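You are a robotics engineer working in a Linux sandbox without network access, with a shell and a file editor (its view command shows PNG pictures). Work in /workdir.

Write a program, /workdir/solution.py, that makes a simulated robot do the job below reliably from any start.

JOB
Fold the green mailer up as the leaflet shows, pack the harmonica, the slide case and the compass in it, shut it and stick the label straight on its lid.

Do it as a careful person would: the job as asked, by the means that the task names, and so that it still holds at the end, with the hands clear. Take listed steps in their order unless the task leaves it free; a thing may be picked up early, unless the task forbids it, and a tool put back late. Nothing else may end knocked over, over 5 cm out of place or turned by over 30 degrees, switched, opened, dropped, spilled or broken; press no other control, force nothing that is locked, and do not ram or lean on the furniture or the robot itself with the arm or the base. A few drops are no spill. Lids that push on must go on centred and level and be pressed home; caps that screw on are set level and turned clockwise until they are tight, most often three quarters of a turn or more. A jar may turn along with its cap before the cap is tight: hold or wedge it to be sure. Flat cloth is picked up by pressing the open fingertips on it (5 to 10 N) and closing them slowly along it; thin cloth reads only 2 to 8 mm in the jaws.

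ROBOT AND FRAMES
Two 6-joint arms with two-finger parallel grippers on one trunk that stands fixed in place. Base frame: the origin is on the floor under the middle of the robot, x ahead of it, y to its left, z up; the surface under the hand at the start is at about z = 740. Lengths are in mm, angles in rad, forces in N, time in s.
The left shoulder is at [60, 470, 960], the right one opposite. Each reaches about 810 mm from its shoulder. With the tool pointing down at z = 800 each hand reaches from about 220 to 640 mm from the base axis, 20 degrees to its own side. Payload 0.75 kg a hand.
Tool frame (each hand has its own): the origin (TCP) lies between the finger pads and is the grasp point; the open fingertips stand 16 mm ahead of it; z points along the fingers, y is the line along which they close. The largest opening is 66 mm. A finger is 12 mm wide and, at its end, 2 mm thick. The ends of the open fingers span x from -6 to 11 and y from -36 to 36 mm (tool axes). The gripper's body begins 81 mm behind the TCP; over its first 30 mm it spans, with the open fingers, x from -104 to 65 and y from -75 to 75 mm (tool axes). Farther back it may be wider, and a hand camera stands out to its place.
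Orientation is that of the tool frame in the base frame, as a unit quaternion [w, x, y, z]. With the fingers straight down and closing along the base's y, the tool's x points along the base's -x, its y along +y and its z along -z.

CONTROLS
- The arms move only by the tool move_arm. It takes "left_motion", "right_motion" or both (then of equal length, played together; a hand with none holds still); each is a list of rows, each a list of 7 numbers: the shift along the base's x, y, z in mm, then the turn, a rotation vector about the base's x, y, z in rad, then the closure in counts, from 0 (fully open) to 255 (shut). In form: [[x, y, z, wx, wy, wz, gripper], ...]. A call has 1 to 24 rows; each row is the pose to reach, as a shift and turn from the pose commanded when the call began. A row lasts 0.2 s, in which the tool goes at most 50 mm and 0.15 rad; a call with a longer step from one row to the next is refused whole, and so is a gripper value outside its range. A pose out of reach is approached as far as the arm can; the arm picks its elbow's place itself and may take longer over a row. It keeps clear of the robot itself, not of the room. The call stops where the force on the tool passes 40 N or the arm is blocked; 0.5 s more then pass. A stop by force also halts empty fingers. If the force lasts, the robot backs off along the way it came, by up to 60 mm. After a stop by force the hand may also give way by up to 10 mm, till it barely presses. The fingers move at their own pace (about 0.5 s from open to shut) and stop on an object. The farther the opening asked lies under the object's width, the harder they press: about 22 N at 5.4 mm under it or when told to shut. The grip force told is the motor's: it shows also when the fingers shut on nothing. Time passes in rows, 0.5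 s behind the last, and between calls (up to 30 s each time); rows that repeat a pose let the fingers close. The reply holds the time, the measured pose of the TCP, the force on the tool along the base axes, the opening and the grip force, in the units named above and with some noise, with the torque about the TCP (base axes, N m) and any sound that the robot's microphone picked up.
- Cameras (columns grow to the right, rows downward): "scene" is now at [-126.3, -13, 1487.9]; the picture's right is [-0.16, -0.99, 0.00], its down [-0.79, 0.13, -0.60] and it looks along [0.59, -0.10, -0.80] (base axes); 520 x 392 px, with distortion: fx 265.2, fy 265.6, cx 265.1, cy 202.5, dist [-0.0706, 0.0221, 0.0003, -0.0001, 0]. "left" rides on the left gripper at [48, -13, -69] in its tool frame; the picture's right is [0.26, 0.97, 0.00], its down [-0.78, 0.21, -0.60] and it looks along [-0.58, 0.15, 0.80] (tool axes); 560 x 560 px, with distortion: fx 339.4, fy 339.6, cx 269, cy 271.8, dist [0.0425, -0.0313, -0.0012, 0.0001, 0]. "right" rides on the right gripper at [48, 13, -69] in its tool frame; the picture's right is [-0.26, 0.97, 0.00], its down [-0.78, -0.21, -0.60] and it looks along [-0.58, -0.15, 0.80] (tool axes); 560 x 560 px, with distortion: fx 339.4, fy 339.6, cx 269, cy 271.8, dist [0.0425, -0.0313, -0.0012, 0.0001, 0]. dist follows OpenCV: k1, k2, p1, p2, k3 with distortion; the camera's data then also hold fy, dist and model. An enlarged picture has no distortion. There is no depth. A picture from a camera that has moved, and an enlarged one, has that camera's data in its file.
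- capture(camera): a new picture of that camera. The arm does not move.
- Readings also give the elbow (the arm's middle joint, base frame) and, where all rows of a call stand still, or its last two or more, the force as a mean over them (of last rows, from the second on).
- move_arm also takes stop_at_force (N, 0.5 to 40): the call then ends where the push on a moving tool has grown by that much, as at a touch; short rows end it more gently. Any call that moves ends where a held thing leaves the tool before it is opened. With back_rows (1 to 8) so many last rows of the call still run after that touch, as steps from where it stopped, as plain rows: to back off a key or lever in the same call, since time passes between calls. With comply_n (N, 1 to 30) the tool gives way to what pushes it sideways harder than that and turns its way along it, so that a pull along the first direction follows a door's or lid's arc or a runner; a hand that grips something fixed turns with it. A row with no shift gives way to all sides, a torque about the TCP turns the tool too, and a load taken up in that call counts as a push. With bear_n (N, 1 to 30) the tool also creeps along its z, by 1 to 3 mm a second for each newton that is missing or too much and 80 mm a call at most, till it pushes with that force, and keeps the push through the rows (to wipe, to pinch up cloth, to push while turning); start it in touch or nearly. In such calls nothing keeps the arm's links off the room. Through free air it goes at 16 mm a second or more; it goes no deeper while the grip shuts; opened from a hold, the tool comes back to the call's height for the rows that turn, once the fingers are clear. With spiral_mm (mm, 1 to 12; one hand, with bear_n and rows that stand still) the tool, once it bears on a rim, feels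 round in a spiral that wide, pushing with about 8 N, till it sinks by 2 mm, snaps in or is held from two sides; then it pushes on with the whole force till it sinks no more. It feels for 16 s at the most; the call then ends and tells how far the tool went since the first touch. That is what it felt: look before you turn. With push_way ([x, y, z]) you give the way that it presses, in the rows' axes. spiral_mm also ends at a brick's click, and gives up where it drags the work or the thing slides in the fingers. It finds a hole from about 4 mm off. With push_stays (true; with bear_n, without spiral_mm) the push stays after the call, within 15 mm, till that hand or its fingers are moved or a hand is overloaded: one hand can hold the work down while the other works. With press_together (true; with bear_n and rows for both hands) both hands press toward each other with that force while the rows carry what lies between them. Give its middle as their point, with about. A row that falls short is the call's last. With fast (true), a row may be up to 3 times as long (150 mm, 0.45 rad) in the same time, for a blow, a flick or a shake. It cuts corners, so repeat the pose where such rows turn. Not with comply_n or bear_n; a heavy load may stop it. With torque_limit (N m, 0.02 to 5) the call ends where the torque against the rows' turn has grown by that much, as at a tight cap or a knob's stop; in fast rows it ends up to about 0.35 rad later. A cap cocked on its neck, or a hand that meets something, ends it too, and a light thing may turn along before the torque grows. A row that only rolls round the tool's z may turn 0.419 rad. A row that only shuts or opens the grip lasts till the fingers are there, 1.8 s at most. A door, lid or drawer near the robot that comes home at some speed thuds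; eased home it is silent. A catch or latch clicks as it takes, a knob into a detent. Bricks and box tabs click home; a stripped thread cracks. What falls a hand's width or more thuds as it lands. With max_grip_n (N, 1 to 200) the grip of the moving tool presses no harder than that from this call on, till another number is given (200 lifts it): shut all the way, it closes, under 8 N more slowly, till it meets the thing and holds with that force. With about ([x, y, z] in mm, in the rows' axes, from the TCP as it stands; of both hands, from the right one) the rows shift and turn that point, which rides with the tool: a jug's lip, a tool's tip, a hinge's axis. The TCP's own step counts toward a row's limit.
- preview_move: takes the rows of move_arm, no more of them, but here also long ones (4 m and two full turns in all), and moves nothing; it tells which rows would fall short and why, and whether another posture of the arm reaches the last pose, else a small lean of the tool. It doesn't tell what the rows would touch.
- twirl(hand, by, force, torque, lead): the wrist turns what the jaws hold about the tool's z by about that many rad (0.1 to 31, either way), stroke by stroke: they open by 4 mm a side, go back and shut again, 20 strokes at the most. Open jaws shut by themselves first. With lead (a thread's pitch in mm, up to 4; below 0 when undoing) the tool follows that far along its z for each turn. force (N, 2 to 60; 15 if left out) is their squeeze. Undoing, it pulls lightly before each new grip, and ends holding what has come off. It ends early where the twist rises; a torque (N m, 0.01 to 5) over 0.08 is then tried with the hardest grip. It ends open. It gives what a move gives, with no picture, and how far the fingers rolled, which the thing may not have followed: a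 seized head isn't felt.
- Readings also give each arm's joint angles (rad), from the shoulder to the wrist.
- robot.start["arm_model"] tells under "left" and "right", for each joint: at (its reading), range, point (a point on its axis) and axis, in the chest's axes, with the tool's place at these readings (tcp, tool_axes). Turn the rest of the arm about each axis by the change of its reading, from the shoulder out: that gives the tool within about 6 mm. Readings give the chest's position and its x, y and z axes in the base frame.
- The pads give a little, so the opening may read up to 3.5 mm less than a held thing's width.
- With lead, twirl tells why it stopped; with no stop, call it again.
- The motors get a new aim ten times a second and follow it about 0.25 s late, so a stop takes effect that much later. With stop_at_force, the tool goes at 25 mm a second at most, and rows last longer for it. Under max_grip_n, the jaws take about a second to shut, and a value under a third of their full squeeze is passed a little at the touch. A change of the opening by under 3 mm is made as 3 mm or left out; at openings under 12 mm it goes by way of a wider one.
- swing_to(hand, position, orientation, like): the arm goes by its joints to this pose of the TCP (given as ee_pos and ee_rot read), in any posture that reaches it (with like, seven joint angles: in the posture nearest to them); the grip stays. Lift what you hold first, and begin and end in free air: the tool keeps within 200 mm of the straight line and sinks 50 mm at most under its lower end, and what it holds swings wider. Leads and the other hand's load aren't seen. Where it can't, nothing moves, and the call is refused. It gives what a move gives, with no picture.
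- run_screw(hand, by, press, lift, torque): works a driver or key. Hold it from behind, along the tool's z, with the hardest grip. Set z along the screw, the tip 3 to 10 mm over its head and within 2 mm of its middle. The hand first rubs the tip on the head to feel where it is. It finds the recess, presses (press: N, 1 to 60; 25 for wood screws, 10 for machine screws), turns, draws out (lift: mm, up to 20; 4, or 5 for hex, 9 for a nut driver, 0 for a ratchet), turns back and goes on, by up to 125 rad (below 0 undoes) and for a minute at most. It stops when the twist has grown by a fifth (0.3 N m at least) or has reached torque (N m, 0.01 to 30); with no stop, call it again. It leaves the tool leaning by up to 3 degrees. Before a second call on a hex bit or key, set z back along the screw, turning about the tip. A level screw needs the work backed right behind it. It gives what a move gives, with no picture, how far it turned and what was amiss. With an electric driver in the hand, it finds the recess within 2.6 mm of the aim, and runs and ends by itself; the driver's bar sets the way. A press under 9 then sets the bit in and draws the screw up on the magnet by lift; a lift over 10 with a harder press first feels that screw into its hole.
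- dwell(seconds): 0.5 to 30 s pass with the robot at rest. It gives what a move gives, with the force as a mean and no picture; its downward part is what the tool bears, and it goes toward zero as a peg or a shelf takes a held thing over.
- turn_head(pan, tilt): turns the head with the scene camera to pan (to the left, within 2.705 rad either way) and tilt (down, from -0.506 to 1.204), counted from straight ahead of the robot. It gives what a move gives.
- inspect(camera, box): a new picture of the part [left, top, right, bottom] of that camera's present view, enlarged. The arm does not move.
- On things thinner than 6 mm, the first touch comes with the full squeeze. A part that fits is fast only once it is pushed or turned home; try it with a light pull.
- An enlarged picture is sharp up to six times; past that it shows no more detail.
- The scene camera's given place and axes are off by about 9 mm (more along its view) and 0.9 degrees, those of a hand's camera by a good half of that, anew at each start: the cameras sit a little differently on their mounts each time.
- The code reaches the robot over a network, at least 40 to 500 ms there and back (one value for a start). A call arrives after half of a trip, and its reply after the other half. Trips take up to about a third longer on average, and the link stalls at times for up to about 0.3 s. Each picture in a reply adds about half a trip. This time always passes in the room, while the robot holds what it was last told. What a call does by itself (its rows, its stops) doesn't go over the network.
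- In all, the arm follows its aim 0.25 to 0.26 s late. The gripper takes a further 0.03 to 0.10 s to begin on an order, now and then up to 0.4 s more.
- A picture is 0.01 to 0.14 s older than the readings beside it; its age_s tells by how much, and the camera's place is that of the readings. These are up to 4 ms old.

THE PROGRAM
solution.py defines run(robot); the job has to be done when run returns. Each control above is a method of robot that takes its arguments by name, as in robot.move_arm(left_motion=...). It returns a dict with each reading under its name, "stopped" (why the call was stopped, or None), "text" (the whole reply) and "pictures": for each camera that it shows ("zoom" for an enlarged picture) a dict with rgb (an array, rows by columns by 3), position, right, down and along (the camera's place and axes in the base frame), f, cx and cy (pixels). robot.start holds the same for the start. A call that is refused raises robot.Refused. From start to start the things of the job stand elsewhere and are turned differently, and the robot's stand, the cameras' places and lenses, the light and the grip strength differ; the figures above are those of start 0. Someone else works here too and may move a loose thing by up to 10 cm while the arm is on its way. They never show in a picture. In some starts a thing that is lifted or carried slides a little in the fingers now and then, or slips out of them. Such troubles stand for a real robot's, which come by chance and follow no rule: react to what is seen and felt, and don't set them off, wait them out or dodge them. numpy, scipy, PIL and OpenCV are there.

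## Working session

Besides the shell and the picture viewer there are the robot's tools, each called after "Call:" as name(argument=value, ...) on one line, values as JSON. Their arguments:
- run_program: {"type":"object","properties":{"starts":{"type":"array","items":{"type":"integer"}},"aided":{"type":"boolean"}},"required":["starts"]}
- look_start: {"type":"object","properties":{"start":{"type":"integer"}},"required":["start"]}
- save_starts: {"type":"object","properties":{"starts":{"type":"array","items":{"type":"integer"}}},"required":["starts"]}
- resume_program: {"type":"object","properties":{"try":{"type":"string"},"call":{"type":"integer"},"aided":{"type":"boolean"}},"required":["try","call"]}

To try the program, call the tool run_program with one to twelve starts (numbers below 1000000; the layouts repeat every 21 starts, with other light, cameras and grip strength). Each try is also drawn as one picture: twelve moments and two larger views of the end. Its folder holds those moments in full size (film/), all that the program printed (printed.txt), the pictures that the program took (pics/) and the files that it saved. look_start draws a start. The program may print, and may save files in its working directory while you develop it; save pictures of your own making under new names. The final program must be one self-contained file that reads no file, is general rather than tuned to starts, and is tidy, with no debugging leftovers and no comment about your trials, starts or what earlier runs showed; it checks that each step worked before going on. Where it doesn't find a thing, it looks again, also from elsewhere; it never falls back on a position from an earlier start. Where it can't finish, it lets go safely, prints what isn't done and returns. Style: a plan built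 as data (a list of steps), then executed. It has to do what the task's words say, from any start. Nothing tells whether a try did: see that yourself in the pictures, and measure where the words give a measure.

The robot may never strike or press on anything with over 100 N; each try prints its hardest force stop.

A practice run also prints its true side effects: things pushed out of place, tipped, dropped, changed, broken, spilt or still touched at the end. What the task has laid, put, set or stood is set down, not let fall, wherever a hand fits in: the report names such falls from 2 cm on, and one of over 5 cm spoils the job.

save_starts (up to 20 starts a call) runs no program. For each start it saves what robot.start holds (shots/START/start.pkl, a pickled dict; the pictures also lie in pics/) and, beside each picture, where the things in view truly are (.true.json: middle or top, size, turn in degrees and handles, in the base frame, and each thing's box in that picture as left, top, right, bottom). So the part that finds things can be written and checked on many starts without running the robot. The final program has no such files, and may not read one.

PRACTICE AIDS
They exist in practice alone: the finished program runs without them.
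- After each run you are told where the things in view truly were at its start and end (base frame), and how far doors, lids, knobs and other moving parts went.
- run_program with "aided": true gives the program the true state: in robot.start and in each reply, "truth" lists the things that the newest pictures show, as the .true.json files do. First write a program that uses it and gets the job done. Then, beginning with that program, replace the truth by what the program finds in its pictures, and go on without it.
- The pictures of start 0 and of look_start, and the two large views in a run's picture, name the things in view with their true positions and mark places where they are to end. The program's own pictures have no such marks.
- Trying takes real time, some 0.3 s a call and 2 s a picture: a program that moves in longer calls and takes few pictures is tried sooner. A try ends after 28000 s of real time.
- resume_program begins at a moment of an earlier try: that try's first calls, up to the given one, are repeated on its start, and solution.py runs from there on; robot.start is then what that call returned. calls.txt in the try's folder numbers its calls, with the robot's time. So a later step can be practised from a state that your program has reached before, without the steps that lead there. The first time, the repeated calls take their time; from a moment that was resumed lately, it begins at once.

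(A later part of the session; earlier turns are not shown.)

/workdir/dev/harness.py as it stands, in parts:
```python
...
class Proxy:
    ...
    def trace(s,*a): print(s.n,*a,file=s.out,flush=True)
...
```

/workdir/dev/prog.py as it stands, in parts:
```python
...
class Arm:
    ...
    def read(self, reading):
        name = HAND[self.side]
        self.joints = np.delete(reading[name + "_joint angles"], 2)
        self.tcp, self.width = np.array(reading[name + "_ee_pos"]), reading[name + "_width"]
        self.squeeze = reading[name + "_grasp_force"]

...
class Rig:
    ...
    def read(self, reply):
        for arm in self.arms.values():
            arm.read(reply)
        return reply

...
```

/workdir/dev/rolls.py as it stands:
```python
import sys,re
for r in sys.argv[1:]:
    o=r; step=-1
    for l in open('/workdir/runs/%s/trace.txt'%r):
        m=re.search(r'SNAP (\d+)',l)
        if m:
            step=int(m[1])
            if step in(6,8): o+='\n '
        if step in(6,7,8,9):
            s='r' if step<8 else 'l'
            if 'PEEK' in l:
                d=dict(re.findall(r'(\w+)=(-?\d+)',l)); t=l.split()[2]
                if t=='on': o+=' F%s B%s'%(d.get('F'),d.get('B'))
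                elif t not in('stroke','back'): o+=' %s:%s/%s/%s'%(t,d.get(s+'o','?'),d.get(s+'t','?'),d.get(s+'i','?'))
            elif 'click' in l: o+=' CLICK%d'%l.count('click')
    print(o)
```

Call:
run_program(starts=[1,3,7,10,12,13,14,15], aided=true)

```text
start 1: the program ran to its end; ended at 919 s after 476 calls; force stops 1, the hardest at 40 N; side effects: none; picture: runs/101_start1/film.png
truly, at the start (base frame, mm): green mailer middle [341.0, -29.0, 741.0], turned -77.0 degrees; harmonica middle [454.0, -462.0, 757.0], turned -168.0 degrees; green mailer inside top [345.0, -28.0, 743.0], turned -77.0 degrees; slide case middle [447.0, -291.0, 756.0], turned -167.0 degrees; compass middle [421.0, -381.0, 756.0], turned 169.0 degrees; label middle [363.0, 381.0, 815.0], turned -98.0 degrees; green mailer back wall middle [424.0, -9.0, 741.0], turned to -0.0 degrees (shut 90.0, open 0.0); green mailer left outer wall middle [311.0, 95.0, 741.0], turned to -0.0 degrees (shut 90.0, open 0.0); green mailer left back ear middle [395.0, 107.0, 741.0], turned to 0.0 degrees (shut 90.0, open 0.0); green mailer front wall middle [258.0, -48.0, 741.0], turned to 0.0 degrees (shut 90.0, open 0.0); green mailer left wall top middle [304.0, 127.0, 741.0], turned to 0.0 degrees (shut 90.0, open 0.0); green mailer left front ear middle [231.0, 68.0, 741.0], turned to -0.0 degrees (shut 90.0, open 0.0); green mailer lid middle [506.0, 11.0, 741.0], turned to -0.0 degrees (shut 90.0, open 0.0); green mailer left inner wall middle [297.0, 158.0, 741.0], turned to 0.0 degrees (shut 90.0, open 0.0); green mailer right outer wall middle [371.0, -153.0, 741.0], turned to -0.0 degrees (shut 90.0, open 0.0); green mailer left lid wing middle [482.0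, 116.0, 741.0], turned to 0.0 degrees (shut 90.0, open 0.0)
truly, at the end (base frame, mm): green mailer middle [390.0, 28.0, 741.0], turned -82.0 degrees; harmonica middle [454.0, -462.0, 757.0], turned -168.0 degrees; green mailer inside top [393.0, 28.0, 743.0], turned -82.0 degrees; slide case middle [447.0, -291.0, 756.0], turned -167.0 degrees; compass middle [421.0, -381.0, 756.0], turned 169.0 degrees; label middle [363.0, 381.0, 815.0], turned -98.0 degrees; label feeder middle [407.0, 375.0, 777.0], turned -98.0 degrees; keepsake board middle [441.0, -378.0, 744.0], turned -171.0 degrees; green mailer left inner wall middle [362.0, 218.0, 742.0], turned to -0.0 degrees (shut 90.0, open 0.0); green mailer left lid wing middle [449.0, 146.0, 854.0], turned to -1.4 degrees (shut 90.0, open 0.0); green mailer left wall top middle [367.0, 186.0, 742.0], turned to 0.0 degrees (shut 90.0, open 0.0); green mailer left front ear middle [341.0, 121.0, 772.0], turned to 80.8 degrees (shut 90.0, open 0.0); green mailer left outer wall middle [371.0, 154.0, 742.0], turned to 0.6 degrees (shut 90.0, open 0.0); green mailer left back ear middle [412.0, 129.0, 773.0], turned to 86.1 degrees (shut 90.0, open 0.0); green mailer right wall top middle [408.0, -103.0, 792.0], turned to 46.9 degrees (shut 90.0, open 0.0); green mailer right inner wall middle [404.0, -75.0, 804.0], turned to 61.3 degrees (shut 90.0, open 0.0)
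truly, parts that move: green mailer back wall turns from 90 (shut) to 0 (open) degrees: -0 at the start, -0 to 138.5 on the way, 80.9 at the end; green mailer left outer wall turns from 90 (shut) to 0 (open) degrees: -0 at the start, -0 to 0.7 on the way, 0.6 at the end; green mailer left back ear turns from 90 (shut) to 0 (open) degrees: 0 at the start, -1.2 to 156 on the way, 86.1 at the end; green mailer front wall turns from 90 (shut) to 0 (open) degrees: 0 at the start, 0 to 140.7 on the way, 84.1 at the end; green mailer left wall top turns from 90 (shut) to 0 (open) degrees: 0 at the start, 0 to 0.1 on the way, 0 at the end; green mailer left front ear turns from 90 (shut) to 0 (open) degrees: -0 at the start, -12.3 to 151.4 on the way, 80.8 at the end; green mailer lid turns from 90 (shut) to 0 (open) degrees: -0 at the start, -0.8 to 0.3 on the way, -0.8 at the end; green mailer left inner wall turns from 90 (shut) to 0 (open) degrees: 0 at the start, 0 to 0 on the way, -0 at the end
Trouble while trying to raise the front wall: the front wall did not come up
Trouble while trying to lock the right side wall: the side wall's tabs did not take
Trouble while trying to lock the right side wall: the side wall's tabs did not take
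462 lock_side:1645>pinch_side:1611 stopped in row 8 (right hand): the force on the tool passed its limit at 40 N (the readings are from after the stop)
Trouble while trying to lock the right side wall: stopped in row 8 (right hand): the force on the tool passed its limit at 40 N (the readings are from after the stop); the commanded pose is now the measured one
FAILED 7 lock the right side wall @294 397,26,-80.2 d[7.4 0.7 1.8] F=90/? B=89/? lfe=85/80 lbe=92/86 rfe=89/? rbe=91/? ro=52/? rr=114/46+61

start 3: the program ran to its end; ended at 1010 s after 499 calls; force stops 1, the hardest at 40 N; side effects: none; picture: runs/101_start3/film.png
truly, at the start (base frame, mm): green mailer middle [341.0, -36.0, 741.0], turned -76.0 degrees; harmonica middle [459.0, -432.0, 757.0], turned 110.0 degrees; green mailer inside top [345.0, -35.0, 743.0], turned -76.0 degrees; slide case middle [628.0, -401.0, 756.0], turned 111.0 degrees; compass middle [535.0, -388.0, 756.0], turned 87.0 degrees; label middle [419.0, 265.0, 815.0], turned -90.0 degrees; green mailer right inner wall middle [388.0, -222.0, 741.0], turned to 0.0 degrees (shut 90.0, open 0.0); green mailer right wall top middle [380.0, -191.0, 741.0], turned to 0.0 degrees (shut 90.0, open 0.0); keepsake board middle [541.0, -407.0, 744.0], turned 107.0 degrees; green mailer right outer wall middle [372.0, -160.0, 741.0], turned to -0.0 degrees (shut 90.0, open 0.0); green mailer right front ear middle [288.0, -173.0, 741.0], turned to -0.0 degrees (shut 90.0, open 0.0); green mailer front wall middle [258.0, -57.0, 741.0], turned to 0.0 degrees (shut 90.0, open 0.0); green mailer left front ear middle [230.0, 59.0, 741.0], turned to -0.0 degrees (shut 90.0, open 0.0); green mailer left outer wall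 middle [310.0, 87.0, 741.0], turned to -0.0 degrees (shut 90.0, open 0.0); green mailer left wall top middle [302.0, 119.0, 741.0], turned to 0.0 degrees (shut 90.0, open 0.0); green mailer right back ear middle [452.0, -132.0, 741.0], turned to 0.0 degrees (shut 90.0, open 0.0)
truly, at the end (base frame, mm): green mailer middle [360.0, -46.0, 741.0], turned -89.0 degrees; harmonica middle [459.0, -432.0, 757.0], turned 110.0 degrees; green mailer inside top [364.0, -46.0, 743.0], turned -89.0 degrees; slide case middle [628.0, -401.0, 756.0], turned 111.0 degrees; compass middle [535.0, -388.0, 756.0], turned 87.0 degrees; label middle [419.0, 265.0, 815.0], turned -90.0 degrees; label feeder middle [464.0, 265.0, 777.0], turned -90.0 degrees; green mailer right wall top middle [361.0, -180.0, 791.0], turned to 42.4 degrees (shut 90.0, open 0.0); green mailer right lid wing middle [437.0, -154.0, 854.0], turned to -0.1 degrees (shut 90.0, open 0.0); green mailer right inner wall middle [361.0, -152.0, 801.0], turned to 70.7 degrees (shut 90.0, open 0.0); green mailer right outer wall middle [361.0, -163.0, 765.0], turned to 52.1 degrees (shut 90.0, open 0.0); green mailer right front ear middle [326.0, -143.0, 771.0], turned to 86.9 degrees (shut 90.0, open 0.0); keepsake board middle [541.0, -407.0, 744.0], turned 107.0 degrees; green mailer right back ear middle [397.0, -143.0, 773.0], turned to 86.1 degrees (shut 90.0, open 0.0); green mailer left inner wall middle [358.0, 145.0, 742.0], turned to -0.0 degrees (shut 90.0, open 0.0); green mailer left wall top middle [358.0, 113.0, 742.0], turned to 0.1 degrees (shut 90.0, open 0.0)
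truly, parts that move: green mailer right inner wall turns from 90 (shut) to 0 (open) degrees: 0 at the start, 0 to 119.4 on the way, 70.7 at the end; green mailer right wall top turns from 90 (shut) to 0 (open) degrees: 0 at the start, 0 to 76.9 on the way, 42.4 at the end; green mailer right outer wall turns from 90 (shut) to 0 (open) degrees: -0 at the start, -0 to 90.5 on the way, 52.1 at the end; green mailer right front ear turns from 90 (shut) to 0 (open) degrees: -0 at the start, -13.4 to 145.4 on the way, 86.9 at the end; green mailer front wall turns from 90 (shut) to 0 (open) degrees: 0 at the start, 0 to 141.2 on the way, 84.5 at the end; green mailer left front ear turns from 90 (shut) to 0 (open) degrees: -0 at the start, -13.4 to 154.2 on the way, 75.9 at the end; green mailer left outer wall turns from 90 (shut) to 0 (open) degrees: -0 at the start, -0 to 1.8 on the way, 0.7 at the end; green mailer left wall top turns from 90 (shut) to 0 (open) degrees: 0 at the start, -0.1 to 0.1 on the way, 0.1 at the end
354 lock_side:1645>pinch_side:1611 stopped in row 7 (right hand): the force on the tool passed its limit at 40 N (the readings are from after the stop)
Trouble while trying to lock the right side wall: stopped in row 7 (right hand): the force on the tool passed its limit at 40 N (the readings are from after the stop); the commanded pose is now the measured one
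Trouble while trying to lock the right side wall: the side wall's tabs did not take
Trouble while trying to lock the right side wall: the side wall's tabs did not take
FAILED 7 lock the right side wall @322 368,-46,-88.9 d[ 0.7 -0.9 -0.3] F=84/? B=79/? lfe=94/? lbe=79/? rfe=87/86 rbe=90/86 ro=51/52 rr=114/42+70

start 7: the program ran to its end; ended at 864 s after 529 calls; force stops 0; side effects: none; picture: runs/101_start7/film.png
truly, at the start (base frame, mm): green mailer middle [357.0, -20.0, 741.0], turned -119.0 degrees; harmonica middle [600.0, -446.0, 757.0], turned -82.0 degrees; green mailer inside top [360.0, -22.0, 743.0], turned -119.0 degrees; slide case middle [429.0, -440.0, 756.0], turned -81.0 degrees; compass middle [517.0, -473.0, 756.0], turned -105.0 degrees; label middle [359.0, 285.0, 815.0], turned -89.0 degrees; green mailer front wall middle [282.0, 21.0, 741.0], turned to 0.0 degrees (shut 90.0, open 0.0); green mailer right front ear middle [225.0, -85.0, 741.0], turned to -0.0 degrees (shut 90.0, open 0.0); green mailer right outer wall middle [295.0, -132.0, 741.0], turned to -0.0 degrees (shut 90.0, open 0.0); green mailer right wall top middle [280.0, -160.0, 741.0], turned to 0.0 degrees (shut 90.0, open 0.0); green mailer back wall middle [432.0, -61.0, 741.0], turned to -0.0 degrees (shut 90.0, open 0.0); green mailer left front ear middle [340.0, 125.0, 741.0], turned to -0.0 degrees (shut 90.0, open 0.0); green mailer right back ear middle [373.0, -166.0, 741.0], turned to 0.0 degrees (shut 90.0, open 0.0); green mailer right inner wall middle [265.0, -188.0, 741.0], turned to 0.0 degrees (shut 90.0, open 0.0); green mailer left outer wall middle [418.0, 92.0, 741.0], turned to -0.0 degrees (shut 90.0, open 0.0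); green mailer left wall top middle [434.0, 120.0, 741.0], turned to 0.0 degrees (shut 90.0, open 0.0)
truly, at the end (base frame, mm): green mailer middle [390.0, -43.0, 741.0], turned -88.0 degrees; harmonica middle [600.0, -446.0, 757.0], turned -82.0 degrees; green mailer inside top [394.0, -42.0, 743.0], turned -88.0 degrees; slide case middle [429.0, -440.0, 756.0], turned -81.0 degrees; compass middle [517.0, -473.0, 756.0], turned -105.0 degrees; label middle [359.0, 285.0, 815.0], turned -89.0 degrees; label feeder middle [404.0, 286.0, 777.0], turned -89.0 degrees; green mailer right wall top middle [394.0, -176.0, 791.0], turned to 46.1 degrees (shut 90.0, open 0.0); keepsake board middle [515.0, -453.0, 744.0], turned -85.0 degrees; green mailer right inner wall middle [393.0, -148.0, 801.0], turned to 67.0 degrees (shut 90.0, open 0.0); green mailer right lid wing middle [469.0, -149.0, 854.0], turned to 0.1 degrees (shut 90.0, open 0.0); green mailer right outer wall middle [393.0, -159.0, 765.0], turned to 52.2 degrees (shut 90.0, open 0.0); green mailer right front ear middle [358.0, -139.0, 771.0], turned to 88.3 degrees (shut 90.0, open 0.0); green mailer left inner wall middle [384.0, 149.0, 743.0], turned to -0.1 degrees (shut 90.0, open 0.0); green mailer left wall top middle [385.0, 117.0, 742.0], turned to 0.1 degrees (shut 90.0, open 0.0); green mailer left lid wing middle [463.0, 68.0, 854.0], turned to -1.3 degrees (shut 90.0, open 0.0)
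truly, parts that move: green mailer front wall turns from 90 (shut) to 0 (open) degrees: 0 at the start, 0 to 141.3 on the way, 84.5 at the end; green mailer right front ear turns from 90 (shut) to 0 (open) degrees: -0 at the start, -13.5 to 147.8 on the way, 88.3 at the end; green mailer right outer wall turns from 90 (shut) to 0 (open) degrees: -0 at the start, -0 to 91.2 on the way, 52.2 at the end; green mailer right wall top turns from 90 (shut) to 0 (open) degrees: 0 at the start, 0 to 84.7 on the way, 46.1 at the end; green mailer back wall turns from 90 (shut) to 0 (open) degrees: -0 at the start, -0 to 138 on the way, 80.5 at the end; green mailer left front ear turns from 90 (shut) to 0 (open) degrees: -0 at the start, -13.5 to 152.9 on the way, 83.1 at the end; green mailer right back ear turns from 90 (shut) to 0 (open) degrees: 0 at the start, -4.9 to 150.3 on the way, 86.7 at the end; green mailer right inner wall turns from 90 (shut) to 0 (open) degrees: 0 at the start, 0 to 112.9 on the way, 67 at the end
Trouble while trying to lock the right side wall: the side wall's tabs did not take
Trouble while trying to lock the right side wall: the side wall's tabs did not take
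Trouble while trying to lock the right side wall: the side wall's tabs did not take
FAILED 7 lock the right side wall @330 394,-43,-88.3 d[ 1.1  0.  -0.2] F=84/? B=79/? lfe=94/? lbe=78/? rfe=88/88 rbe=91/86 ro=51/52 rr=114/46+67

start 10: the program ran to its end; ended at 1270 s after 744 calls; force stops 0; side effects: none; picture: runs/101_start10/film.png
truly, at the start (base frame, mm): green mailer middle [373.0, 12.0, 741.0], turned -66.0 degrees; harmonica middle [580.0, -503.0, 757.0], turned -156.0 degrees; green mailer inside top [376.0, 14.0, 743.0], turned -66.0 degrees; slide case middle [539.0, -336.0, 756.0], turned -155.0 degrees; compass middle [531.0, -430.0, 756.0], turned -179.0 degrees; label middle [452.0, 373.0, 815.0], turned -104.0 degrees; green mailer left outer wall middle [320.0, 128.0, 741.0], turned to -0.0 degrees (shut 90.0, open 0.0); green mailer front wall middle [295.0, -23.0, 741.0], turned to 0.0 degrees (shut 90.0, open 0.0); green mailer back wall middle [451.0, 47.0, 741.0], turned to -0.0 degrees (shut 90.0, open 0.0); green mailer left front ear middle [247.0, 86.0, 741.0], turned to -0.0 degrees (shut 90.0, open 0.0); green mailer left back ear middle [400.0, 156.0, 741.0], turned to 0.0 degrees (shut 90.0, open 0.0); green mailer left wall top middle [307.0, 158.0, 741.0], turned to 0.0 degrees (shut 90.0, open 0.0); green mailer left inner wall middle [294.0, 187.0, 741.0], turned to 0.0 degrees (shut 90.0, open 0.0); green mailer right outer wall middle [425.0, -104.0, 741.0], turned to -0.0 degrees (shut 90.0, open 0.0); green mailer lid middle [527.0, 82.0, 741.0], turned to -0.0 degrees (shut 90.0, open 0.0); green mailer right front ear middle [345.0, -132.0, 741.0], turned to -0.0 degrees (shut 90.0, open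 0.0)
truly, at the end (base frame, mm): green mailer middle [411.0, -13.0, 741.0], turned -93.0 degrees; label middle [409.0, -30.0, 799.0], turned -93.0 degrees; label feeder middle [496.0, 362.0, 777.0], turned -104.0 degrees; keepsake board middle [550.0, -423.0, 744.0], turned -159.0 degrees; green mailer right wall top middle [405.0, -108.0, 799.0], turned to 93.4 degrees (shut 90.0, open 0.0); green mailer right front ear middle [374.0, -106.0, 769.0], turned to 89.5 degrees (shut 90.0, open 0.0); green mailer right outer wall middle [405.0, -111.0, 771.0], turned to 89.5 degrees (shut 90.0, open 0.0); green mailer right inner wall middle [406.0, -104.0, 771.0], turned to 85.9 degrees (shut 90.0, open 0.0); green mailer right lid wing middle [406.0, -99.0, 776.0], turned to 91.8 degrees (shut 90.0, open 0.0); green mailer left wall top middle [416.0, 83.0, 800.0], turned to 81.3 degrees (shut 90.0, open 0.0); green mailer right back ear middle [436.0, -109.0, 769.0], turned to 89.5 degrees (shut 90.0, open 0.0); green mailer left front ear middle [384.0, 84.0, 769.0], turned to 89.5 degrees (shut 90.0, open 0.0); green mailer left outer wall middle [416.0, 86.0, 771.0], turned to 89.6 degrees (shut 90.0, open 0.0); green mailer left inner wall middle [416.0, 79.0, 772.0], turned to 97.9 degrees (shut 90.0, open 0.0); green mailer left lid wing middle [416.0, 73.0, 776.0], turned to 92.6 degrees (shut 90.0, open 0.0)
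truly, parts that move: green mailer left outer wall turns from 90 (shut) to 0 (open) degrees: -0 at the start, -0 to 90.4 on the way, 89.6 at the end; green mailer front wall turns from 90 (shut) to 0 (open) degrees: 0 at the start, 0 to 139.9 on the way, 89.4 at the end; green mailer back wall turns from 90 (shut) to 0 (open) degrees: -0 at the start, -0 to 137.7 on the way, 91 at the end; green mailer left front ear turns from 90 (shut) to 0 (open) degrees: -0 at the start, -10.6 to 150.2 on the way, 89.5 at the end; green mailer left back ear turns from 90 (shut) to 0 (open) degrees: 0 at the start, -1.2 to 149.4 on the way, 89.5 at the end; green mailer left wall top turns from 90 (shut) to 0 (open) degrees: 0 at the start, 0 to 98.2 on the way, 81.3 at the end; green mailer left inner wall turns from 90 (shut) to 0 (open) degrees: 0 at the start, 0 to 107.8 on the way, 97.9 at the end; green mailer right outer wall turns from 90 (shut) to 0 (open) degrees: -0 at the start, -0 to 90.8 on the way, 89.5 at the end
593 fold_flap:1806 right hand out of reach, approached as far as the arm can: row 18 (row 18: the arm can't take that pose from this posture; short by 4.0 mm and 0.017 r
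596 fold_flap:1806 right hand out of reach, approached as far as the arm can: row 1 (row 1: the arm can't take that pose from this posture; short by 11.0 mm and 0.105 ra
Trouble while trying to fold the tuck flap: a place is out of reach
611 fold_flap:1806 right hand out of reach, approached as far as the arm can: row 18 (row 18: the arm can't take that pose from this posture; short by 3.0 mm and 0.017 r
614 fold_flap:1806 right hand out of reach, approached as far as the arm can: row 1 (row 1: the arm can't take that pose from this posture; short by 12.0 mm and 0.087 ra
Trouble while trying to fold the tuck flap: a place is out of reach
ok to 18 @744 405,-10,-92.8 d[-0.6  0.6 -0.2] F=90/? B=90/? L=96/? T=90/? lfe=90/89 lbe=90/? lo=90/? lr=180/81+-1 lw=94/? rfe=88/89 rbe=91/89 ro=90/89 rr=180/93+85 rw=92/91

start 12: the program ran to its end; ended at 821 s after 481 calls; force stops 1, the hardest at 40 N; side effects: none; picture: runs/101_start12/film.png
truly, at the start (base frame, mm): green mailer middle [340.0, 34.0, 741.0], turned -130.0 degrees; harmonica middle [370.0, -379.0, 757.0], turned 87.0 degrees; green mailer inside top [343.0, 31.0, 743.0], turned -130.0 degrees; slide case middle [537.0, -418.0, 756.0], turned 88.0 degrees; compass middle [457.0, -368.0, 756.0], turned 64.0 degrees; label middle [355.0, 336.0, 815.0], turned -85.0 degrees; green mailer back wall middle [406.0, -21.0, 741.0], turned to -0.0 degrees (shut 90.0, open 0.0); green mailer front wall middle [274.0, 89.0, 741.0], turned to 0.0 degrees (shut 90.0, open 0.0); green mailer right outer wall middle [258.0, -64.0, 741.0], turned to -0.0 degrees (shut 90.0, open 0.0); green mailer left outer wall middle [422.0, 132.0, 741.0], turned to -0.0 degrees (shut 90.0, open 0.0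); green mailer right back ear middle [328.0, -112.0, 741.0], turned to 0.0 degrees (shut 90.0, open 0.0); green mailer left back ear middle [481.0, 72.0, 741.0], turned to 0.0 degrees (shut 90.0, open 0.0); green mailer right front ear middle [198.0, -4.0, 741.0], turned to -0.0 degrees (shut 90.0, open 0.0); green mailer lid middle [470.0, -75.0, 741.0], turned to -0.0 degrees (shut 90.0, open 0.0); green mailer left front ear middle [352.0, 180.0, 741.0], turned to -0.0 degrees (shut 90.0, open 0.0); green mailer right wall top middle [237.0, -89.0, 741.0], turned to 0.0 degrees (shut 90.0, open 0.0)
truly, at the end (base frame, mm): green mailer middle [393.0, 41.0, 741.0], turned -85.0 degrees; harmonica middle [370.0, -379.0, 757.0], turned 87.0 degrees; green mailer inside top [397.0, 42.0, 743.0], turned -85.0 degrees; slide case middle [537.0, -418.0, 756.0], turned 88.0 degrees; compass middle [457.0, -368.0, 756.0], turned 64.0 degrees; label middle [355.0, 336.0, 815.0], turned -85.0 degrees; label feeder middle [399.0, 340.0, 777.0], turned -85.0 degrees; keepsake board middle [455.0, -388.0, 744.0], turned 84.0 degrees; green mailer left inner wall middle [375.0, 232.0, 743.0], turned to -0.0 degrees (shut 90.0, open 0.0); green mailer left lid wing middle [454.0, 156.0, 854.0], turned to -1.4 degrees (shut 90.0, open 0.0); green mailer left wall top middle [378.0, 201.0, 742.0], turned to 0.0 degrees (shut 90.0, open 0.0); green mailer left front ear middle [352.0, 136.0, 769.0], turned to 82.5 degrees (shut 90.0, open 0.0); green mailer left outer wall middle [381.0, 168.0, 742.0], turned to 0.7 degrees (shut 90.0, open 0.0); green mailer left back ear middle [419.0, 139.0, 772.0], turned to 91.4 degrees (shut 90.0, open 0.0); green mailer tuck flap middle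 [474.0, 49.0, 933.0], turned to -1.2 degrees (shut 90.0, open 0.0); green mailer right lid wing middle [474.0, -60.0, 854.0], turned to -0.3 degrees (shut 90.0, open 0.0)
truly, parts that move: green mailer back wall turns from 90 (shut) to 0 (open) degrees: -0 at the start, -0 to 138.1 on the way, 82.8 at the end; green mailer front wall turns from 90 (shut) to 0 (open) degrees: 0 at the start, 0 to 142 on the way, 91.3 at the end; green mailer right outer wall turns from 90 (shut) to 0 (open) degrees: -0 at the start, -0 to 90.5 on the way, 89.8 at the end; green mailer left outer wall turns from 90 (shut) to 0 (open) degrees: -0 at the start, -0 to 0.8 on the way, 0.7 at the end; green mailer right back ear turns from 90 (shut) to 0 (open) degrees: 0 at the start, -4.7 to 149.5 on the way, 89.5 at the end; green mailer left back ear turns from 90 (shut) to 0 (open) degrees: 0 at the start, -1.2 to 152.9 on the way, 91.4 at the end; green mailer right front ear turns from 90 (shut) to 0 (open) degrees: -0 at the start, -15 to 148 on the way, 89.5 at the end; green mailer lid turns from 90 (shut) to 0 (open) degrees: -0 at the start, -2 to -0 on the way, -0.4 at the end
Trouble while trying to raise the front wall: the front wall did not come up
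345 lock_side:1645>pinch_side:1611 stopped in row 10 (right hand): the force on the tool passed its limit at 40 N (the readings are from after the stop)
Trouble while trying to lock the right side wall: stopped in row 10 (right hand): the force on the tool passed its limit at 40 N (the readings are from after the stop); the commanded pose is now the measured one
Trouble while trying to lock the right side wall: the side wall's tabs did not take
Trouble while trying to lock the right side wall: the side wall's tabs did not take
FAILED 7 lock the right side wall @309 404,37,-82.9 d[ 8.7 -1.2  2.7] F=91/? B=88/? lfe=78/82 lbe=91/91 rfe=90/? rbe=91/? ro=92/? rr=157/-1+-1

start 13: the program ran to its end; ended at 1203 s after 698 calls; force stops 0; side effects: none; picture: runs/101_start13/film.png
truly, at the start (base frame, mm): green mailer middle [364.0, -22.0, 741.0], turned -79.0 degrees; harmonica middle [419.0, -392.0, 757.0], turned -82.0 degrees; green mailer inside top [368.0, -21.0, 743.0], turned -79.0 degrees; slide case middle [248.0, -388.0, 756.0], turned -81.0 degrees; compass middle [336.0, -420.0, 756.0], turned -105.0 degrees; label middle [370.0, 364.0, 815.0], turned -105.0 degrees; keepsake board middle [334.0, -400.0, 744.0], turned -85.0 degrees; green mailer right inner wall middle [402.0, -210.0, 741.0], turned to 0.0 degrees (shut 90.0, open 0.0); green mailer front wall middle [281.0, -39.0, 741.0], turned to 0.0 degrees (shut 90.0, open 0.0); green mailer left front ear middle [258.0, 79.0, 741.0], turned to -0.0 degrees (shut 90.0, open 0.0); green mailer left outer wall middle [339.0, 103.0, 741.0], turned to -0.0 degrees (shut 90.0, open 0.0); green mailer right wall top middle [396.0, -179.0, 741.0], turned to 0.0 degrees (shut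 90.0, open 0.0); green mailer left wall top middle [332.0, 135.0, 741.0], turned to 0.0 degrees (shut 90.0, open 0.0); green mailer left inner wall middle [326.0, 166.0, 741.0], turned to 0.0 degrees (shut 90.0, open 0.0); green mailer back wall middle [448.0, -5.0, 741.0], turned to -0.0 degrees (shut 90.0, open 0.0); green mailer left back ear middle [423.0, 112.0, 741.0], turned to 0.0 degrees (shut 90.0, open 0.0)
truly, at the end (base frame, mm): green mailer middle [394.0, -7.0, 741.0], turned -91.0 degrees; green mailer inside top [398.0, -7.0, 743.0], turned -91.0 degrees; slide case middle [379.0, 27.0, 751.0], turned 89.0 degrees; compass middle [381.0, -41.0, 751.0], turned 43.0 degrees; label middle [398.0, -24.0, 799.0], turned -91.0 degrees; keepsake board middle [334.0, -400.0, 744.0], turned -85.0 degrees; label feeder middle [413.0, 352.0, 777.0], turned -105.0 degrees; green mailer right wall top middle [392.0, -102.0, 799.0], turned to 93.1 degrees (shut 90.0, open 0.0); green mailer right front ear middle [360.0, -102.0, 769.0], turned to 89.5 degrees (shut 90.0, open 0.0); green mailer right outer wall middle [392.0, -106.0, 771.0], turned to 89.5 degrees (shut 90.0, open 0.0); green mailer left wall top middle [395.0, 88.0, 800.0], turned to 80.0 degrees (shut 90.0, open 0.0); green mailer right inner wall middle [392.0, -99.0, 771.0], turned to 86.2 degrees (shut 90.0, open 0.0); green mailer right lid wing middle [393.0, -93.0, 776.0], turned to 93.7 degrees (shut 90.0, open 0.0); green mailer left front ear middle [363.0, 88.0, 769.0], turned to 89.5 degrees (shut 90.0, open 0.0); green mailer right back ear middle [423.0, -103.0, 769.0], turned to 89.5 degrees (shut 90.0, open 0.0); green mailer left outer wall middle [395.0, 91.0, 771.0], turned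 to 89.6 degrees (shut 90.0, open 0.0)
truly, parts that move: green mailer right inner wall turns from 90 (shut) to 0 (open) degrees: 0 at the start, 0 to 110.5 on the way, 86.2 at the end; green mailer front wall turns from 90 (shut) to 0 (open) degrees: 0 at the start, 0 to 141.4 on the way, 89.4 at the end; green mailer left front ear turns from 90 (shut) to 0 (open) degrees: -0 at the start, -13.7 to 150.4 on the way, 89.5 at the end; green mailer left outer wall turns from 90 (shut) to 0 (open) degrees: -0 at the start, -0 to 90.5 on the way, 89.6 at the end; green mailer right wall top turns from 90 (shut) to 0 (open) degrees: 0 at the start, 0 to 98.2 on the way, 93.1 at the end; green mailer left wall top turns from 90 (shut) to 0 (open) degrees: 0 at the start, -0.1 to 98.3 on the way, 80 at the end; green mailer left inner wall turns from 90 (shut) to 0 (open) degrees: 0 at the start, 0 to 109.5 on the way, 99.2 at the end; green mailer back wall turns from 90 (shut) to 0 (open) degrees: -0 at the start, -0 to 137.8 on the way, 91 at the end
Trouble while trying to pack the compass: the compass was moved
ok to 18 @698 396,-8,-91.1 d[-0.9 -0.5 -0. ] F=90/? B=90/? L=99/? T=90/? lfe=90/89 lbe=90/? lo=90/? lr=180/80+-1 lw=96/? rfe=92/89 rbe=88/89 ro=90/89 rr=180/93+86 rw=94/93

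start 14: the program ran to its end; ended at 1478 s after 794 calls; force stops 0; side effects: none; picture: runs/101_start14/film.png
truly, at the start (base frame, mm): green mailer middle [325.0, -72.0, 741.0], turned -64.0 degrees; harmonica middle [521.0, -322.0, 757.0], turned 28.0 degrees; green mailer inside top [329.0, -70.0, 743.0], turned -64.0 degrees; slide case middle [575.0, -485.0, 756.0], turned 29.0 degrees; compass middle [575.0, -391.0, 756.0], turned 5.0 degrees; label middle [415.0, 301.0, 815.0], turned -103.0 degrees; green mailer right inner wall middle [410.0, -243.0, 741.0], turned to 0.0 degrees (shut 90.0, open 0.0); green mailer right wall top middle [396.0, -215.0, 741.0], turned to 0.0 degrees (shut 90.0, open 0.0); green mailer left back ear middle [347.0, 73.0, 741.0], turned to 0.0 degrees (shut 90.0, open 0.0); green mailer back wall middle [402.0, -34.0, 741.0], turned to -0.0 degrees (shut 90.0, open 0.0); green mailer right outer wall middle [382.0, -186.0, 741.0], turned to -0.0 degrees (shut 90.0, open 0.0); green mailer left outer wall middle [269.0, 43.0, 741.0], turned to -0.0 degrees (shut 90.0, open 0.0); green mailer right front ear middle [303.0, -216.0, 741.0], turned to -0.0 degrees (shut 90.0, open 0.0); green mailer left wall top middle [254.0, 72.0, 741.0], turned to 0.0 degrees (shut 90.0, open 0.0); green mailer left lid wing middle [430.0, 101.0, 741.0], turned to 0.0 degrees (shut 90.0, open 0.0); keepsake board middle [557.0, -399.0, 744.0], turned 25.0 degrees
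truly, at the end (base frame, mm): green mailer middle [402.0, -1.0, 741.0], turned -90.0 degrees; green mailer inside top [406.0, -1.0, 743.0], turned -90.0 degrees; label middle [403.0, -17.0, 799.0], turned -90.0 degrees; label feeder middle [459.0, 291.0, 777.0], turned -103.0 degrees; keepsake board middle [557.0, -399.0, 744.0], turned 25.0 degrees; green mailer right wall top middle [401.0, -96.0, 799.0], turned to 93.5 degrees (shut 90.0, open 0.0); green mailer left wall top middle [402.0, 94.0, 800.0], turned to 79.8 degrees (shut 90.0, open 0.0); green mailer left front ear middle [370.0, 94.0, 769.0], turned to 89.5 degrees (shut 90.0, open 0.0); green mailer right outer wall middle [401.0, -99.0, 771.0], turned to 89.5 degrees (shut 90.0, open 0.0); green mailer left outer wall middle [402.0, 98.0, 771.0], turned to 89.6 degrees (shut 90.0, open 0.0); green mailer right inner wall middle [401.0, -92.0, 771.0], turned to 85.8 degrees (shut 90.0, open 0.0); green mailer left inner wall middle [402.0, 90.0, 772.0], turned to 99.3 degrees (shut 90.0, open 0.0); green mailer right lid wing middle [402.0, -87.0, 776.0], turned to 91.7 degrees (shut 90.0, open 0.0); green mailer left lid wing middle [403.0, 85.0, 776.0], turned to 93.6 degrees (shut 90.0, open 0.0); green mailer right back ear middle [433.0, -96.0, 769.0], turned to 89.5 degrees (shut 90.0, open 0.0); green mailer left back ear middle [433.0, 94.0, 769.0], turned to 89.5 degrees (shut 90.0, open 0.0)
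truly, parts that move: green mailer right inner wall turns from 90 (shut) to 0 (open) degrees: 0 at the start, 0 to 110.6 on the way, 85.8 at the end; green mailer right wall top turns from 90 (shut) to 0 (open) degrees: 0 at the start, -0.1 to 98.9 on the way, 93.5 at the end; green mailer left back ear turns from 90 (shut) to 0 (open) degrees: 0 at the start, -1.2 to 151.4 on the way, 89.5 at the end; green mailer back wall turns from 90 (shut) to 0 (open) degrees: -0 at the start, -0 to 137.5 on the way, 90.9 at the end; green mailer right outer wall turns from 90 (shut) to 0 (open) degrees: -0 at the start, -0 to 91.4 on the way, 89.5 at the end; green mailer left outer wall turns from 90 (shut) to 0 (open) degrees: -0 at the start, -0 to 90.5 on the way, 89.6 at the end; green mailer right front ear turns from 90 (shut) to 0 (open) degrees: -0 at the start, -14.6 to 148.6 on the way, 89.5 at the end; green mailer left wall top turns from 90 (shut) to 0 (open) degrees: 0 at the start, -0.1 to 98 on the way, 79.8 at the end
Trouble while trying to lock the right side wall: the side wall's tabs did not take
ok to 18 @794 407,-1,-90.4 d[ 0.8 -0.3 -0.4] F=90/? B=90/? L=93/? T=90/? lfe=90/89 lbe=90/? lo=90/89 lr=180/79+99 lw=95/? rfe=92/89 rbe=89/? ro=90/89 rr=180/93+85 rw=92/?

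start 15: the program ran to its end; ended at 755 s after 434 calls; force stops 2, the hardest at 40 N; side effects: none; picture: runs/101_start15/film.png
truly, at the start (base frame, mm): green mailer middle [278.0, 59.0, 741.0], turned -77.0 degrees; harmonica middle [364.0, -354.0, 757.0], turned 82.0 degrees; green mailer inside top [282.0, 60.0, 743.0], turned -77.0 degrees; slide case middle [527.0, -406.0, 756.0], turned 83.0 degrees; compass middle [452.0, -351.0, 756.0], turned 59.0 degrees; label middle [365.0, 407.0, 815.0], turned -98.0 degrees; keepsake board middle [448.0, -370.0, 744.0], turned 79.0 degrees; green mailer back wall middle [362.0, 78.0, 741.0], turned to -0.0 degrees (shut 90.0, open 0.0); green mailer front wall middle [195.0, 40.0, 741.0], turned to 0.0 degrees (shut 90.0, open 0.0); green mailer right outer wall middle [306.0, -65.0, 741.0], turned to -0.0 degrees (shut 90.0, open 0.0); green mailer right back ear middle [387.0, -39.0, 741.0], turned to 0.0 degrees (shut 90.0, open 0.0); green mailer right front ear middle [222.0, -76.0, 741.0], turned to -0.0 degrees (shut 90.0, open 0.0); green mailer right wall top middle [313.0, -97.0, 741.0], turned to 0.0 degrees (shut 90.0, open 0.0); green mailer left outer wall middle [250.0, 183.0, 741.0], turned to -0.0 degrees (shut 90.0, open 0.0); green mailer right inner wall middle [320.0, -128.0, 741.0], turned to 0.0 degrees (shut 90.0, open 0.0); green mailer left back ear middle [334.0, 194.0, 741.0], turned to 0.0 degrees (shut 90.0, open 0.0)
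truly, at the end (base frame, mm): green mailer middle [397.0, 48.0, 741.0], turned -79.0 degrees; harmonica middle [364.0, -354.0, 757.0], turned 82.0 degrees; green mailer inside top [401.0, 49.0, 743.0], turned -79.0 degrees; slide case middle [527.0, -406.0, 756.0], turned 83.0 degrees; compass middle [452.0, -351.0, 756.0], turned 59.0 degrees; label middle [365.0, 407.0, 815.0], turned -98.0 degrees; label feeder middle [410.0, 401.0, 777.0], turned -98.0 degrees; keepsake board middle [448.0, -370.0, 744.0], turned 79.0 degrees; green mailer left inner wall middle [359.0, 236.0, 742.0], turned to -0.1 degrees (shut 90.0, open 0.0); green mailer left lid wing middle [452.0, 170.0, 853.0], turned to -1.5 degrees (shut 90.0, open 0.0); green mailer left wall top middle [365.0, 205.0, 742.0], turned to 0.1 degrees (shut 90.0, open 0.0); green mailer left front ear middle [342.0, 142.0, 771.0], turned to 72.2 degrees (shut 90.0, open 0.0); green mailer left outer wall middle [372.0, 173.0, 742.0], turned to 0.3 degrees (shut 90.0, open 0.0); green mailer left back ear middle [414.0, 150.0, 773.0], turned to 86.0 degrees (shut 90.0, open 0.0); green mailer tuck flap middle [487.0, 67.0, 931.0], turned to -0.0 degrees (shut 90.0, open 0.0); green mailer right wall top middle [424.0, -84.0, 791.0], turned to 12.2 degrees (shut 90.0, open 0.0)
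truly, parts that move: green mailer back wall turns from 90 (shut) to 0 (open) degrees: -0 at the start, -0 to 138.4 on the way, 80.3 at the end; green mailer front wall turns from 90 (shut) to 0 (open) degrees: 0 at the start, 0 to 140.9 on the way, 84.2 at the end; green mailer right outer wall turns from 90 (shut) to 0 (open) degrees: -0 at the start, -0 to 91.9 on the way, 52.5 at the end; green mailer right back ear turns from 90 (shut) to 0 (open) degrees: 0 at the start, -4.9 to 150.6 on the way, 90 at the end; green mailer right front ear turns from 90 (shut) to 0 (open) degrees: -0 at the start, -12.7 to 147.5 on the way, 88 at the end; green mailer right wall top turns from 90 (shut) to 0 (open) degrees: 0 at the start, -3.2 to 114.5 on the way, 12.2 at the end; green mailer left outer wall turns from 90 (shut) to 0 (open) degrees: -0 at the start, -0 to 0.8 on the way, 0.3 at the end; green mailer right inner wall turns from 90 (shut) to 0 (open) degrees: 0 at the start, -13.7 to 119.6 on the way, 66.3 at the end
Trouble while trying to lock the right side wall: the side wall's tabs did not take
374 lock_side:1645>pinch_side:1611 stopped in row 8 (right hand): the force on the tool passed its limit at 40 N (the readings are from after the stop)
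Trouble while trying to lock the right side wall: stopped in row 8 (right hand): the force on the tool passed its limit at 40 N (the readings are from after the stop); the commanded pose is now the measured one
420 lock_side:1645>pinch_side:1611 stopped in row 12 (right hand): the force on the tool passed its limit at 40 N (the readings are from after the stop)
Trouble while trying to lock the right side wall: stopped in row 12 (right hand): the force on the tool passed its limit at 40 N (the readings are from after the stop); the commanded pose is now the measured one
FAILED 7 lock the right side wall @270 408,49,-76.7 d[9.2 0.5 2.4] F=90/? B=87/? lfe=80/72 lbe=90/86 rfe=88/? rbe=91/? ro=48/? rr=83/12+-1
```

```bash
cd /workdir; python3 dev/rolls.py 101_start{1,3,7,10,12,13,14,15}
```

```text
101_start1
  90:92/4/19 F91 B90 up:90/12/29 50:90/48/34 level:89/71/50 32:88/75/79 shut:90/69/110 5:90/69/110 -2:90/70/109 -8:90/71/109 -14:90/72/108 F91 B89 stood:87/40/63 borne:87/79/49 up:90/59/60 50:90/56/60 level:89/54/60 32:90/61/94 shut:90/67/112 5:90/67/112 -2:90/69/110 -8:90/71/109 -14:90/72/107 F91 B90 stood:84/44/62 borne:89/73/50 up:46/60/60 50:46/77/42 level:64/76/37
101_start3
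  90:88/9/13 F92 B89 up:90/16/19 50:90/44/24 level:86/73/23 F92 B90 up:76/53/14 50:79/68/17 level:76/76/27 32:88/69/88 shut:90/69/110 5:90/69/110 -2:90/70/109 -8:90/75/105 -14:90/76/103 F92 B88 stood:84/41/65 borne:84/65/67 up:83/53/63 50:83/51/63 level:83/49/64 32:88/49/106 shut:90/60/119 5:90/60/119 -2:90/62/116 -8:90/64/115 -14:90/65/114
101_start7
  90:90/6/15 F92 B87 up:90/20/25 50:90/48/26 level:89/71/47 32:88/82/71 shut:90/68/111 5:90/68/111 -2:90/70/109 -8:90/72/107 -14:90/74/106 F92 B90 stood:83/43/64 borne:87/80/45 up:90/56/58 50:90/57/57 level:90/55/57 32:90/62/94 shut:90/67/112 5:90/67/112 -2:90/69/110 -8:90/71/108 -14:90/72/107 F91 B88 stood:90/45/66 borne:90/45/65 up:51/48/69 50:65/46/66 level:81/43/66 32:88/59/102 shut:90/67/112 5:90/67/112 -2:90/69/110 -8:90/71/109 -14:90/72/107
101_start10
  90:89/7/11 F92 B90 up:90/16/18 50:90/49/21 level:89/73/20 32:89/98/54 shut:89/71/108 5:89/72/108 -2:90/78/102 CLICK2 -8:90/79/100
  90:?/6/14 up:90/13/21 50:90/46/27 level:87/93/26 32:88/98/54 shut:89/72/107 5:89/72/107 -2:90/79/100 CLICK2 -8:90/81/99
101_start12
  90:88/13/8 F92 B89 up:90/22/13 50:90/56/16 level:88/77/15 F92 B90 up:70/66/10 50:71/84/13 level:71/65/44 32:87/60/94 shut:90/69/110 5:90/69/110 -2:90/70/109 -8:90/73/106 -14:90/75/104 F92 B89 stood:83/43/64 borne:86/85/43 up:90/62/56 50:90/60/58 level:90/59/58 32:90/64/90 shut:90/68/111 5:90/68/111 -2:90/70/110 -8:90/73/106 -14:90/75/104
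101_start13
  90:91/4/14 F92 B90 up:90/14/24 50:90/49/26 level:88/91/29 32:88/98/55 shut:90/69/110 5:90/69/110 -2:90/72/108 -8:90/77/103 CLICK2 -14:90/79/100
  90:?/7/17 up:90/14/29 50:90/45/30 level:88/98/29 32:88/98/54 shut:89/70/109 5:89/70/109 -2:90/78/102 CLICK2 -8:90/80/100
101_start14
  90:90/4/15 F92 B90 up:90/12/24 50:90/43/29 level:86/90/29 32:90/98/53 shut:90/69/110 5:90/69/110 -2:90/71/109 -8:90/74/105 -14:90/76/103 F91 B90 up:89/77/102 50:89/77/102 level:89/77/102 32:89/77/102 shut:89/77/102 5:89/77/102 -2:90/79/100 CLICK2 -8:90/79/100
  90:?/4/16 up:90/12/25 50:90/44/30 level:86/90/30 32:88/97/56 shut:90/70/109 5:89/71/109 -2:90/79/101 CLICK2 -8:90/79/100
101_start15
  90:90/3/17 F91 B90 up:90/13/28 50:90/48/32 level:89/72/55 32:88/75/78 shut:90/69/110 5:90/69/111 -2:90/71/109 -8:90/73/107 -14:90/74/105 F92 B90 stood:84/41/64 borne:87/80/45 up:43/76/44 50:48/100/13 level:66/106/-3 F90 B89 up:61/76/15 50:63/86/23 level:66/57/60
```

```bash
cd /workdir; python3 - <<'E'
import pickle,re
for r in '1 3 7 10 12 13 14 15'.split():
    r='101_start'+r
    txt=open('runs/%s/trace.txt'%r).read(); seg=txt[txt.index('SNAP 7 '):].split('\n')
    i=next(k for k,l in enumerate(seg) if 'PEEK back' in l); j=next(k for k,l in enumerate(seg) if 'PEEK shut' in l or 'stopped in' in l and 'force' in l)
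    print(r)
    for l in seg[i:j+1]:
        if 'LOOK' in l: print('   ',' '.join(re.findall(r'(?:F|B)=\S+',l)))
        elif 'PEEK' in l: print('   ',' '.join(w for w in l.split()[2:] if not re.match('rfe|rbe',w)))
        elif '|l' in l: print('   ',l.split('|')[1])
E
```

```text
101_start1
    back B=92 lbe=93 F=84 lfe=86 x=388 y=17 yaw=-85
    l [-74  -4  59] e[-2.4 -2.7 -2. ] f[ 1  0 11] w65/0 
    l [-73   1  58] e[-0.1 -2.8 -1.2] f[ 0 -3 15] w55/0 
    F=90/91 B=89/90
    on ears B=90 lbe=98 F=91 lfe=86 x=388 y=17 yaw=-85
    up lbe=98 lfe=86 ro=90 ri=29 rt=12 x=388 y=17 yaw=-85
    50 lbe=98 lfe=86 ro=90 ri=34 rt=48 x=388 y=17 yaw=-85
    level lbe=98 lfe=86 ro=89 ri=50 rt=71 x=388 y=17 yaw=-85
    32 lbe=99 F=91 lfe=87 ro=88 ri=79 rt=75 x=388 y=17 yaw=-85
    l [-73   3  58] e[ 0.2 -1.3 -1.1] f[-4 -2 18] w56/0 
    shut lbe=94 lfe=90 ro=90 ri=110 rt=69 x=387 y=18 yaw=-85
101_start3
    back F=84 lfe=87 B=92 lbe=91 x=359 y=-62 yaw=-90
    l [-74  -4  60] e[-2.  -2.3 -1.5] f[-2 -2 12] w65/0 
    l [-73   1  59] e[ 0.2 -3.2 -0.1] f[-5 -5 17] w57/0 
    F=92/92 B=89/89
    on ears F=92 lfe=87 B=89 lbe=96 x=358 y=-62 yaw=-90
    up ri=19 rt=16 ro=90 lfe=87 lbe=96 x=359 y=-62 yaw=-90
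    50 ri=24 rt=44 ro=90 lfe=87 lbe=96 x=359 y=-62 yaw=-90
    level ri=23 rt=73 ro=86 lfe=87 lbe=97 x=360 y=-62 yaw=-90
101_start7
    back F=84 B=92 lfe=84 lbe=87 x=396 y=-57 yaw=-90
    l [-74  -4  61] e[-2.7 -2.1 -0.4] f[-2 -2 14] w66/0 
    l [-72   2  60] e[ 0.7 -2.1  0.8] f[ 0 -2 16] w56/0 
    F=91/91 B=90/90
    l [-74   3  60] e[-1.  -1.1  1.3] f[ 4  7 14] w56/0 
    F=92/92 B=89/90
    l [-75   3  60] e[-1.8 -1.   2.1] f[3 4 8] w56/0 
    F=92/92 B=86/87
    on ears F=92 B=87 lfe=84 lo=3 lbe=89 x=395 y=-57 yaw=-90 tilt=3
    up ro=90 rt=20 lfe=83 ri=25 lbe=86 x=393 y=-56 yaw=-91
    50 ro=90 rt=48 lfe=84 ri=26 lbe=86 x=393 y=-54 yaw=-91
    level ro=89 rt=71 lfe=84 ri=47 lbe=86 x=393 y=-54 yaw=-91
    32 ro=88 rt=82 lfe=85 ri=71 lbe=86 x=393 y=-54 yaw=-91
    shut ro=90 rt=68 lfe=87 ri=111 lbe=84 x=391 y=-51 yaw=-90
101_start10
    back F=83 B=92 lfe=84 lbe=89 x=381 y=-11 yaw=-90
    l [-73  -6  58] e[-1.6 -4.5 -2.7] f[ 0 -2  9] w66/0 
    l [-72  -1  57] e[ 0.6 -5.5 -1.4] f[-5 -8 21] w56/2 
    F=92/92 B=89/90
    on ears F=92 B=90 lfe=83 lbe=93 x=380 y=-10 yaw=-90
    up lfe=83 lbe=93 ro=90 ri=18 rt=16 x=380 y=-11 yaw=-90
    50 lfe=83 lbe=89 ro=90 ri=21 rt=49 x=380 y=-11 yaw=-90
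    level lfe=83 lbe=89 ro=89 ri=20 rt=73 x=380 y=-11 yaw=-90
    32 F=91 lfe=84 lbe=91 ro=89 ri=54 rt=98 x=387 y=-7 yaw=-87
    shut lfe=84 lbe=88 ro=89 ri=108 rt=71 x=386 y=-8 yaw=-88
101_start12
    back B=92 F=84 lbe=93 lfe=86 lw=-2 x=386 y=12 yaw=-90
    l [-73  -4  61] e[-1.8 -2.7 -0.2] f[-3 -2 13] w65/0 
    l [-73   0  60] e[ 0.3 -3.7  0.7] f[-4 -7 18] w56/0 
    F=92/92 B=90/91
    l [-74   2  59] e[-0.5 -2.6  0.9] f[ 4  4 12] w55/0 
    F=92/92 B=90/91
    l [-74   2  60] e[-0.3 -2.3  1.6] f[ 4  4 14] w56/0 
    F=92/92 B=88/89
    on ears B=89 F=92 lbe=92 lfe=84 x=385 y=12 yaw=-90
    up ro=90 lbe=89 lfe=83 rt=22 ri=13 x=383 y=13 yaw=-90
    50 ro=90 lbe=89 lfe=83 rt=56 ri=16 x=383 y=13 yaw=-90
    level ro=88 lbe=90 lfe=83 rt=77 ri=15 x=385 y=14 yaw=-89
101_start13
    back F=84 lfe=86 B=92 lbe=92 x=375 yaw=-90
    l [-74  -5  61] e[-2.3 -2.9 -0.2] f[-2  0 13] w66/0 
    l [-72   1  60] e[ 1.1 -2.7  1. ] f[-6 -6 20] w56/0 
    F=92/92 B=90/91
    l [-73   2  60] e[ 0.6 -1.8  1.3] f[ 6  4 16] w56/0 
    F=92/92 B=90/91
    l [-73   2  60] e[ 0.4 -1.7  2. ] f[ 5  4 17] w56/0 
    F=92/92 B=89/90
    on ears F=92 lfe=86 B=90 lbe=95 x=375 yaw=-90
    up ri=24 lfe=86 rt=14 lbe=93 ro=90 x=374 yaw=-90
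    50 ri=26 lfe=86 rt=49 lbe=93 ro=90 x=374 yaw=-90
    level ri=29 lfe=86 rt=91 lbe=92 ro=88 x=374 yaw=-90
    32 ri=55 lfe=87 rt=98 lbe=91 ro=88 x=374 y=2 yaw=-90
    shut ri=110 lfe=88 rt=69 lbe=89 ro=90 x=373 y=2 yaw=-91
101_start14
    back lbe=91 B=92 F=84 lfe=86 x=365 y=-63 yaw=-90
    l [-74  -5  60] e[-2.7 -3.  -1.5] f[-1 -1 11] w65/0 
    l [-73   0  58] e[ 0.5 -3.9 -0.9] f[-1 -5 16] w57/0 
    F=91/91 B=90/91
    l [-74   2  58] e[-0.5 -2.4 -0.2] f[ 5  5 15] w57/0 
    F=92/92 B=89/90
    on ears lbe=95 B=90 F=92 lfe=86 x=365 y=-63 yaw=-90
    up ri=24 rt=12 lbe=92 ro=90 lfe=85 x=364 y=-62 yaw=-91
    50 ri=29 rt=43 lbe=91 ro=90 lfe=85 x=364 y=-62 yaw=-91
    level ri=29 rt=90 lbe=91 ro=86 lfe=85 x=364 y=-62 yaw=-91
    32 ri=53 rt=98 lbe=90 ro=90 lfe=85 x=364 y=-62 yaw=-91
    l [-74   0  58] e[-1.7 -4.5 -0.6] f[ 2  1 13] w55/0 
    shut ri=110 rt=69 lbe=90 ro=90 lfe=86 x=363 y=-61 yaw=-91
101_start15
    back B=92 F=84 lbe=92 lw=-2 lfe=86 x=394 y=14 yaw=-85
    l [-73  -3  60] e[-1.1 -1.6 -0.7] f[ 3  3 12] w66/0 
    l [-73   2  59] e[ 0.  -2.6  0.4] f[-2 -4 16] w56/0 
    F=91/91 B=89/90
    on ears B=90 F=91 lbe=94 lfe=83 x=392 y=14 yaw=-84
    up ro=90 rt=13 ri=28 lbe=95 lfe=83 x=392 y=14 yaw=-84
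    50 ro=90 rt=48 ri=32 lbe=95 lfe=83 x=392 y=14 yaw=-84
    level ro=89 rt=72 ri=55 lbe=95 lfe=84 x=393 y=14 yaw=-84
    32 ro=88 rt=75 ri=78 lbe=96 lfe=85 x=393 y=14 yaw=-84
    shut ro=90 rt=69 ri=110 lbe=97 lfe=86 x=393 y=15 yaw=-84
```

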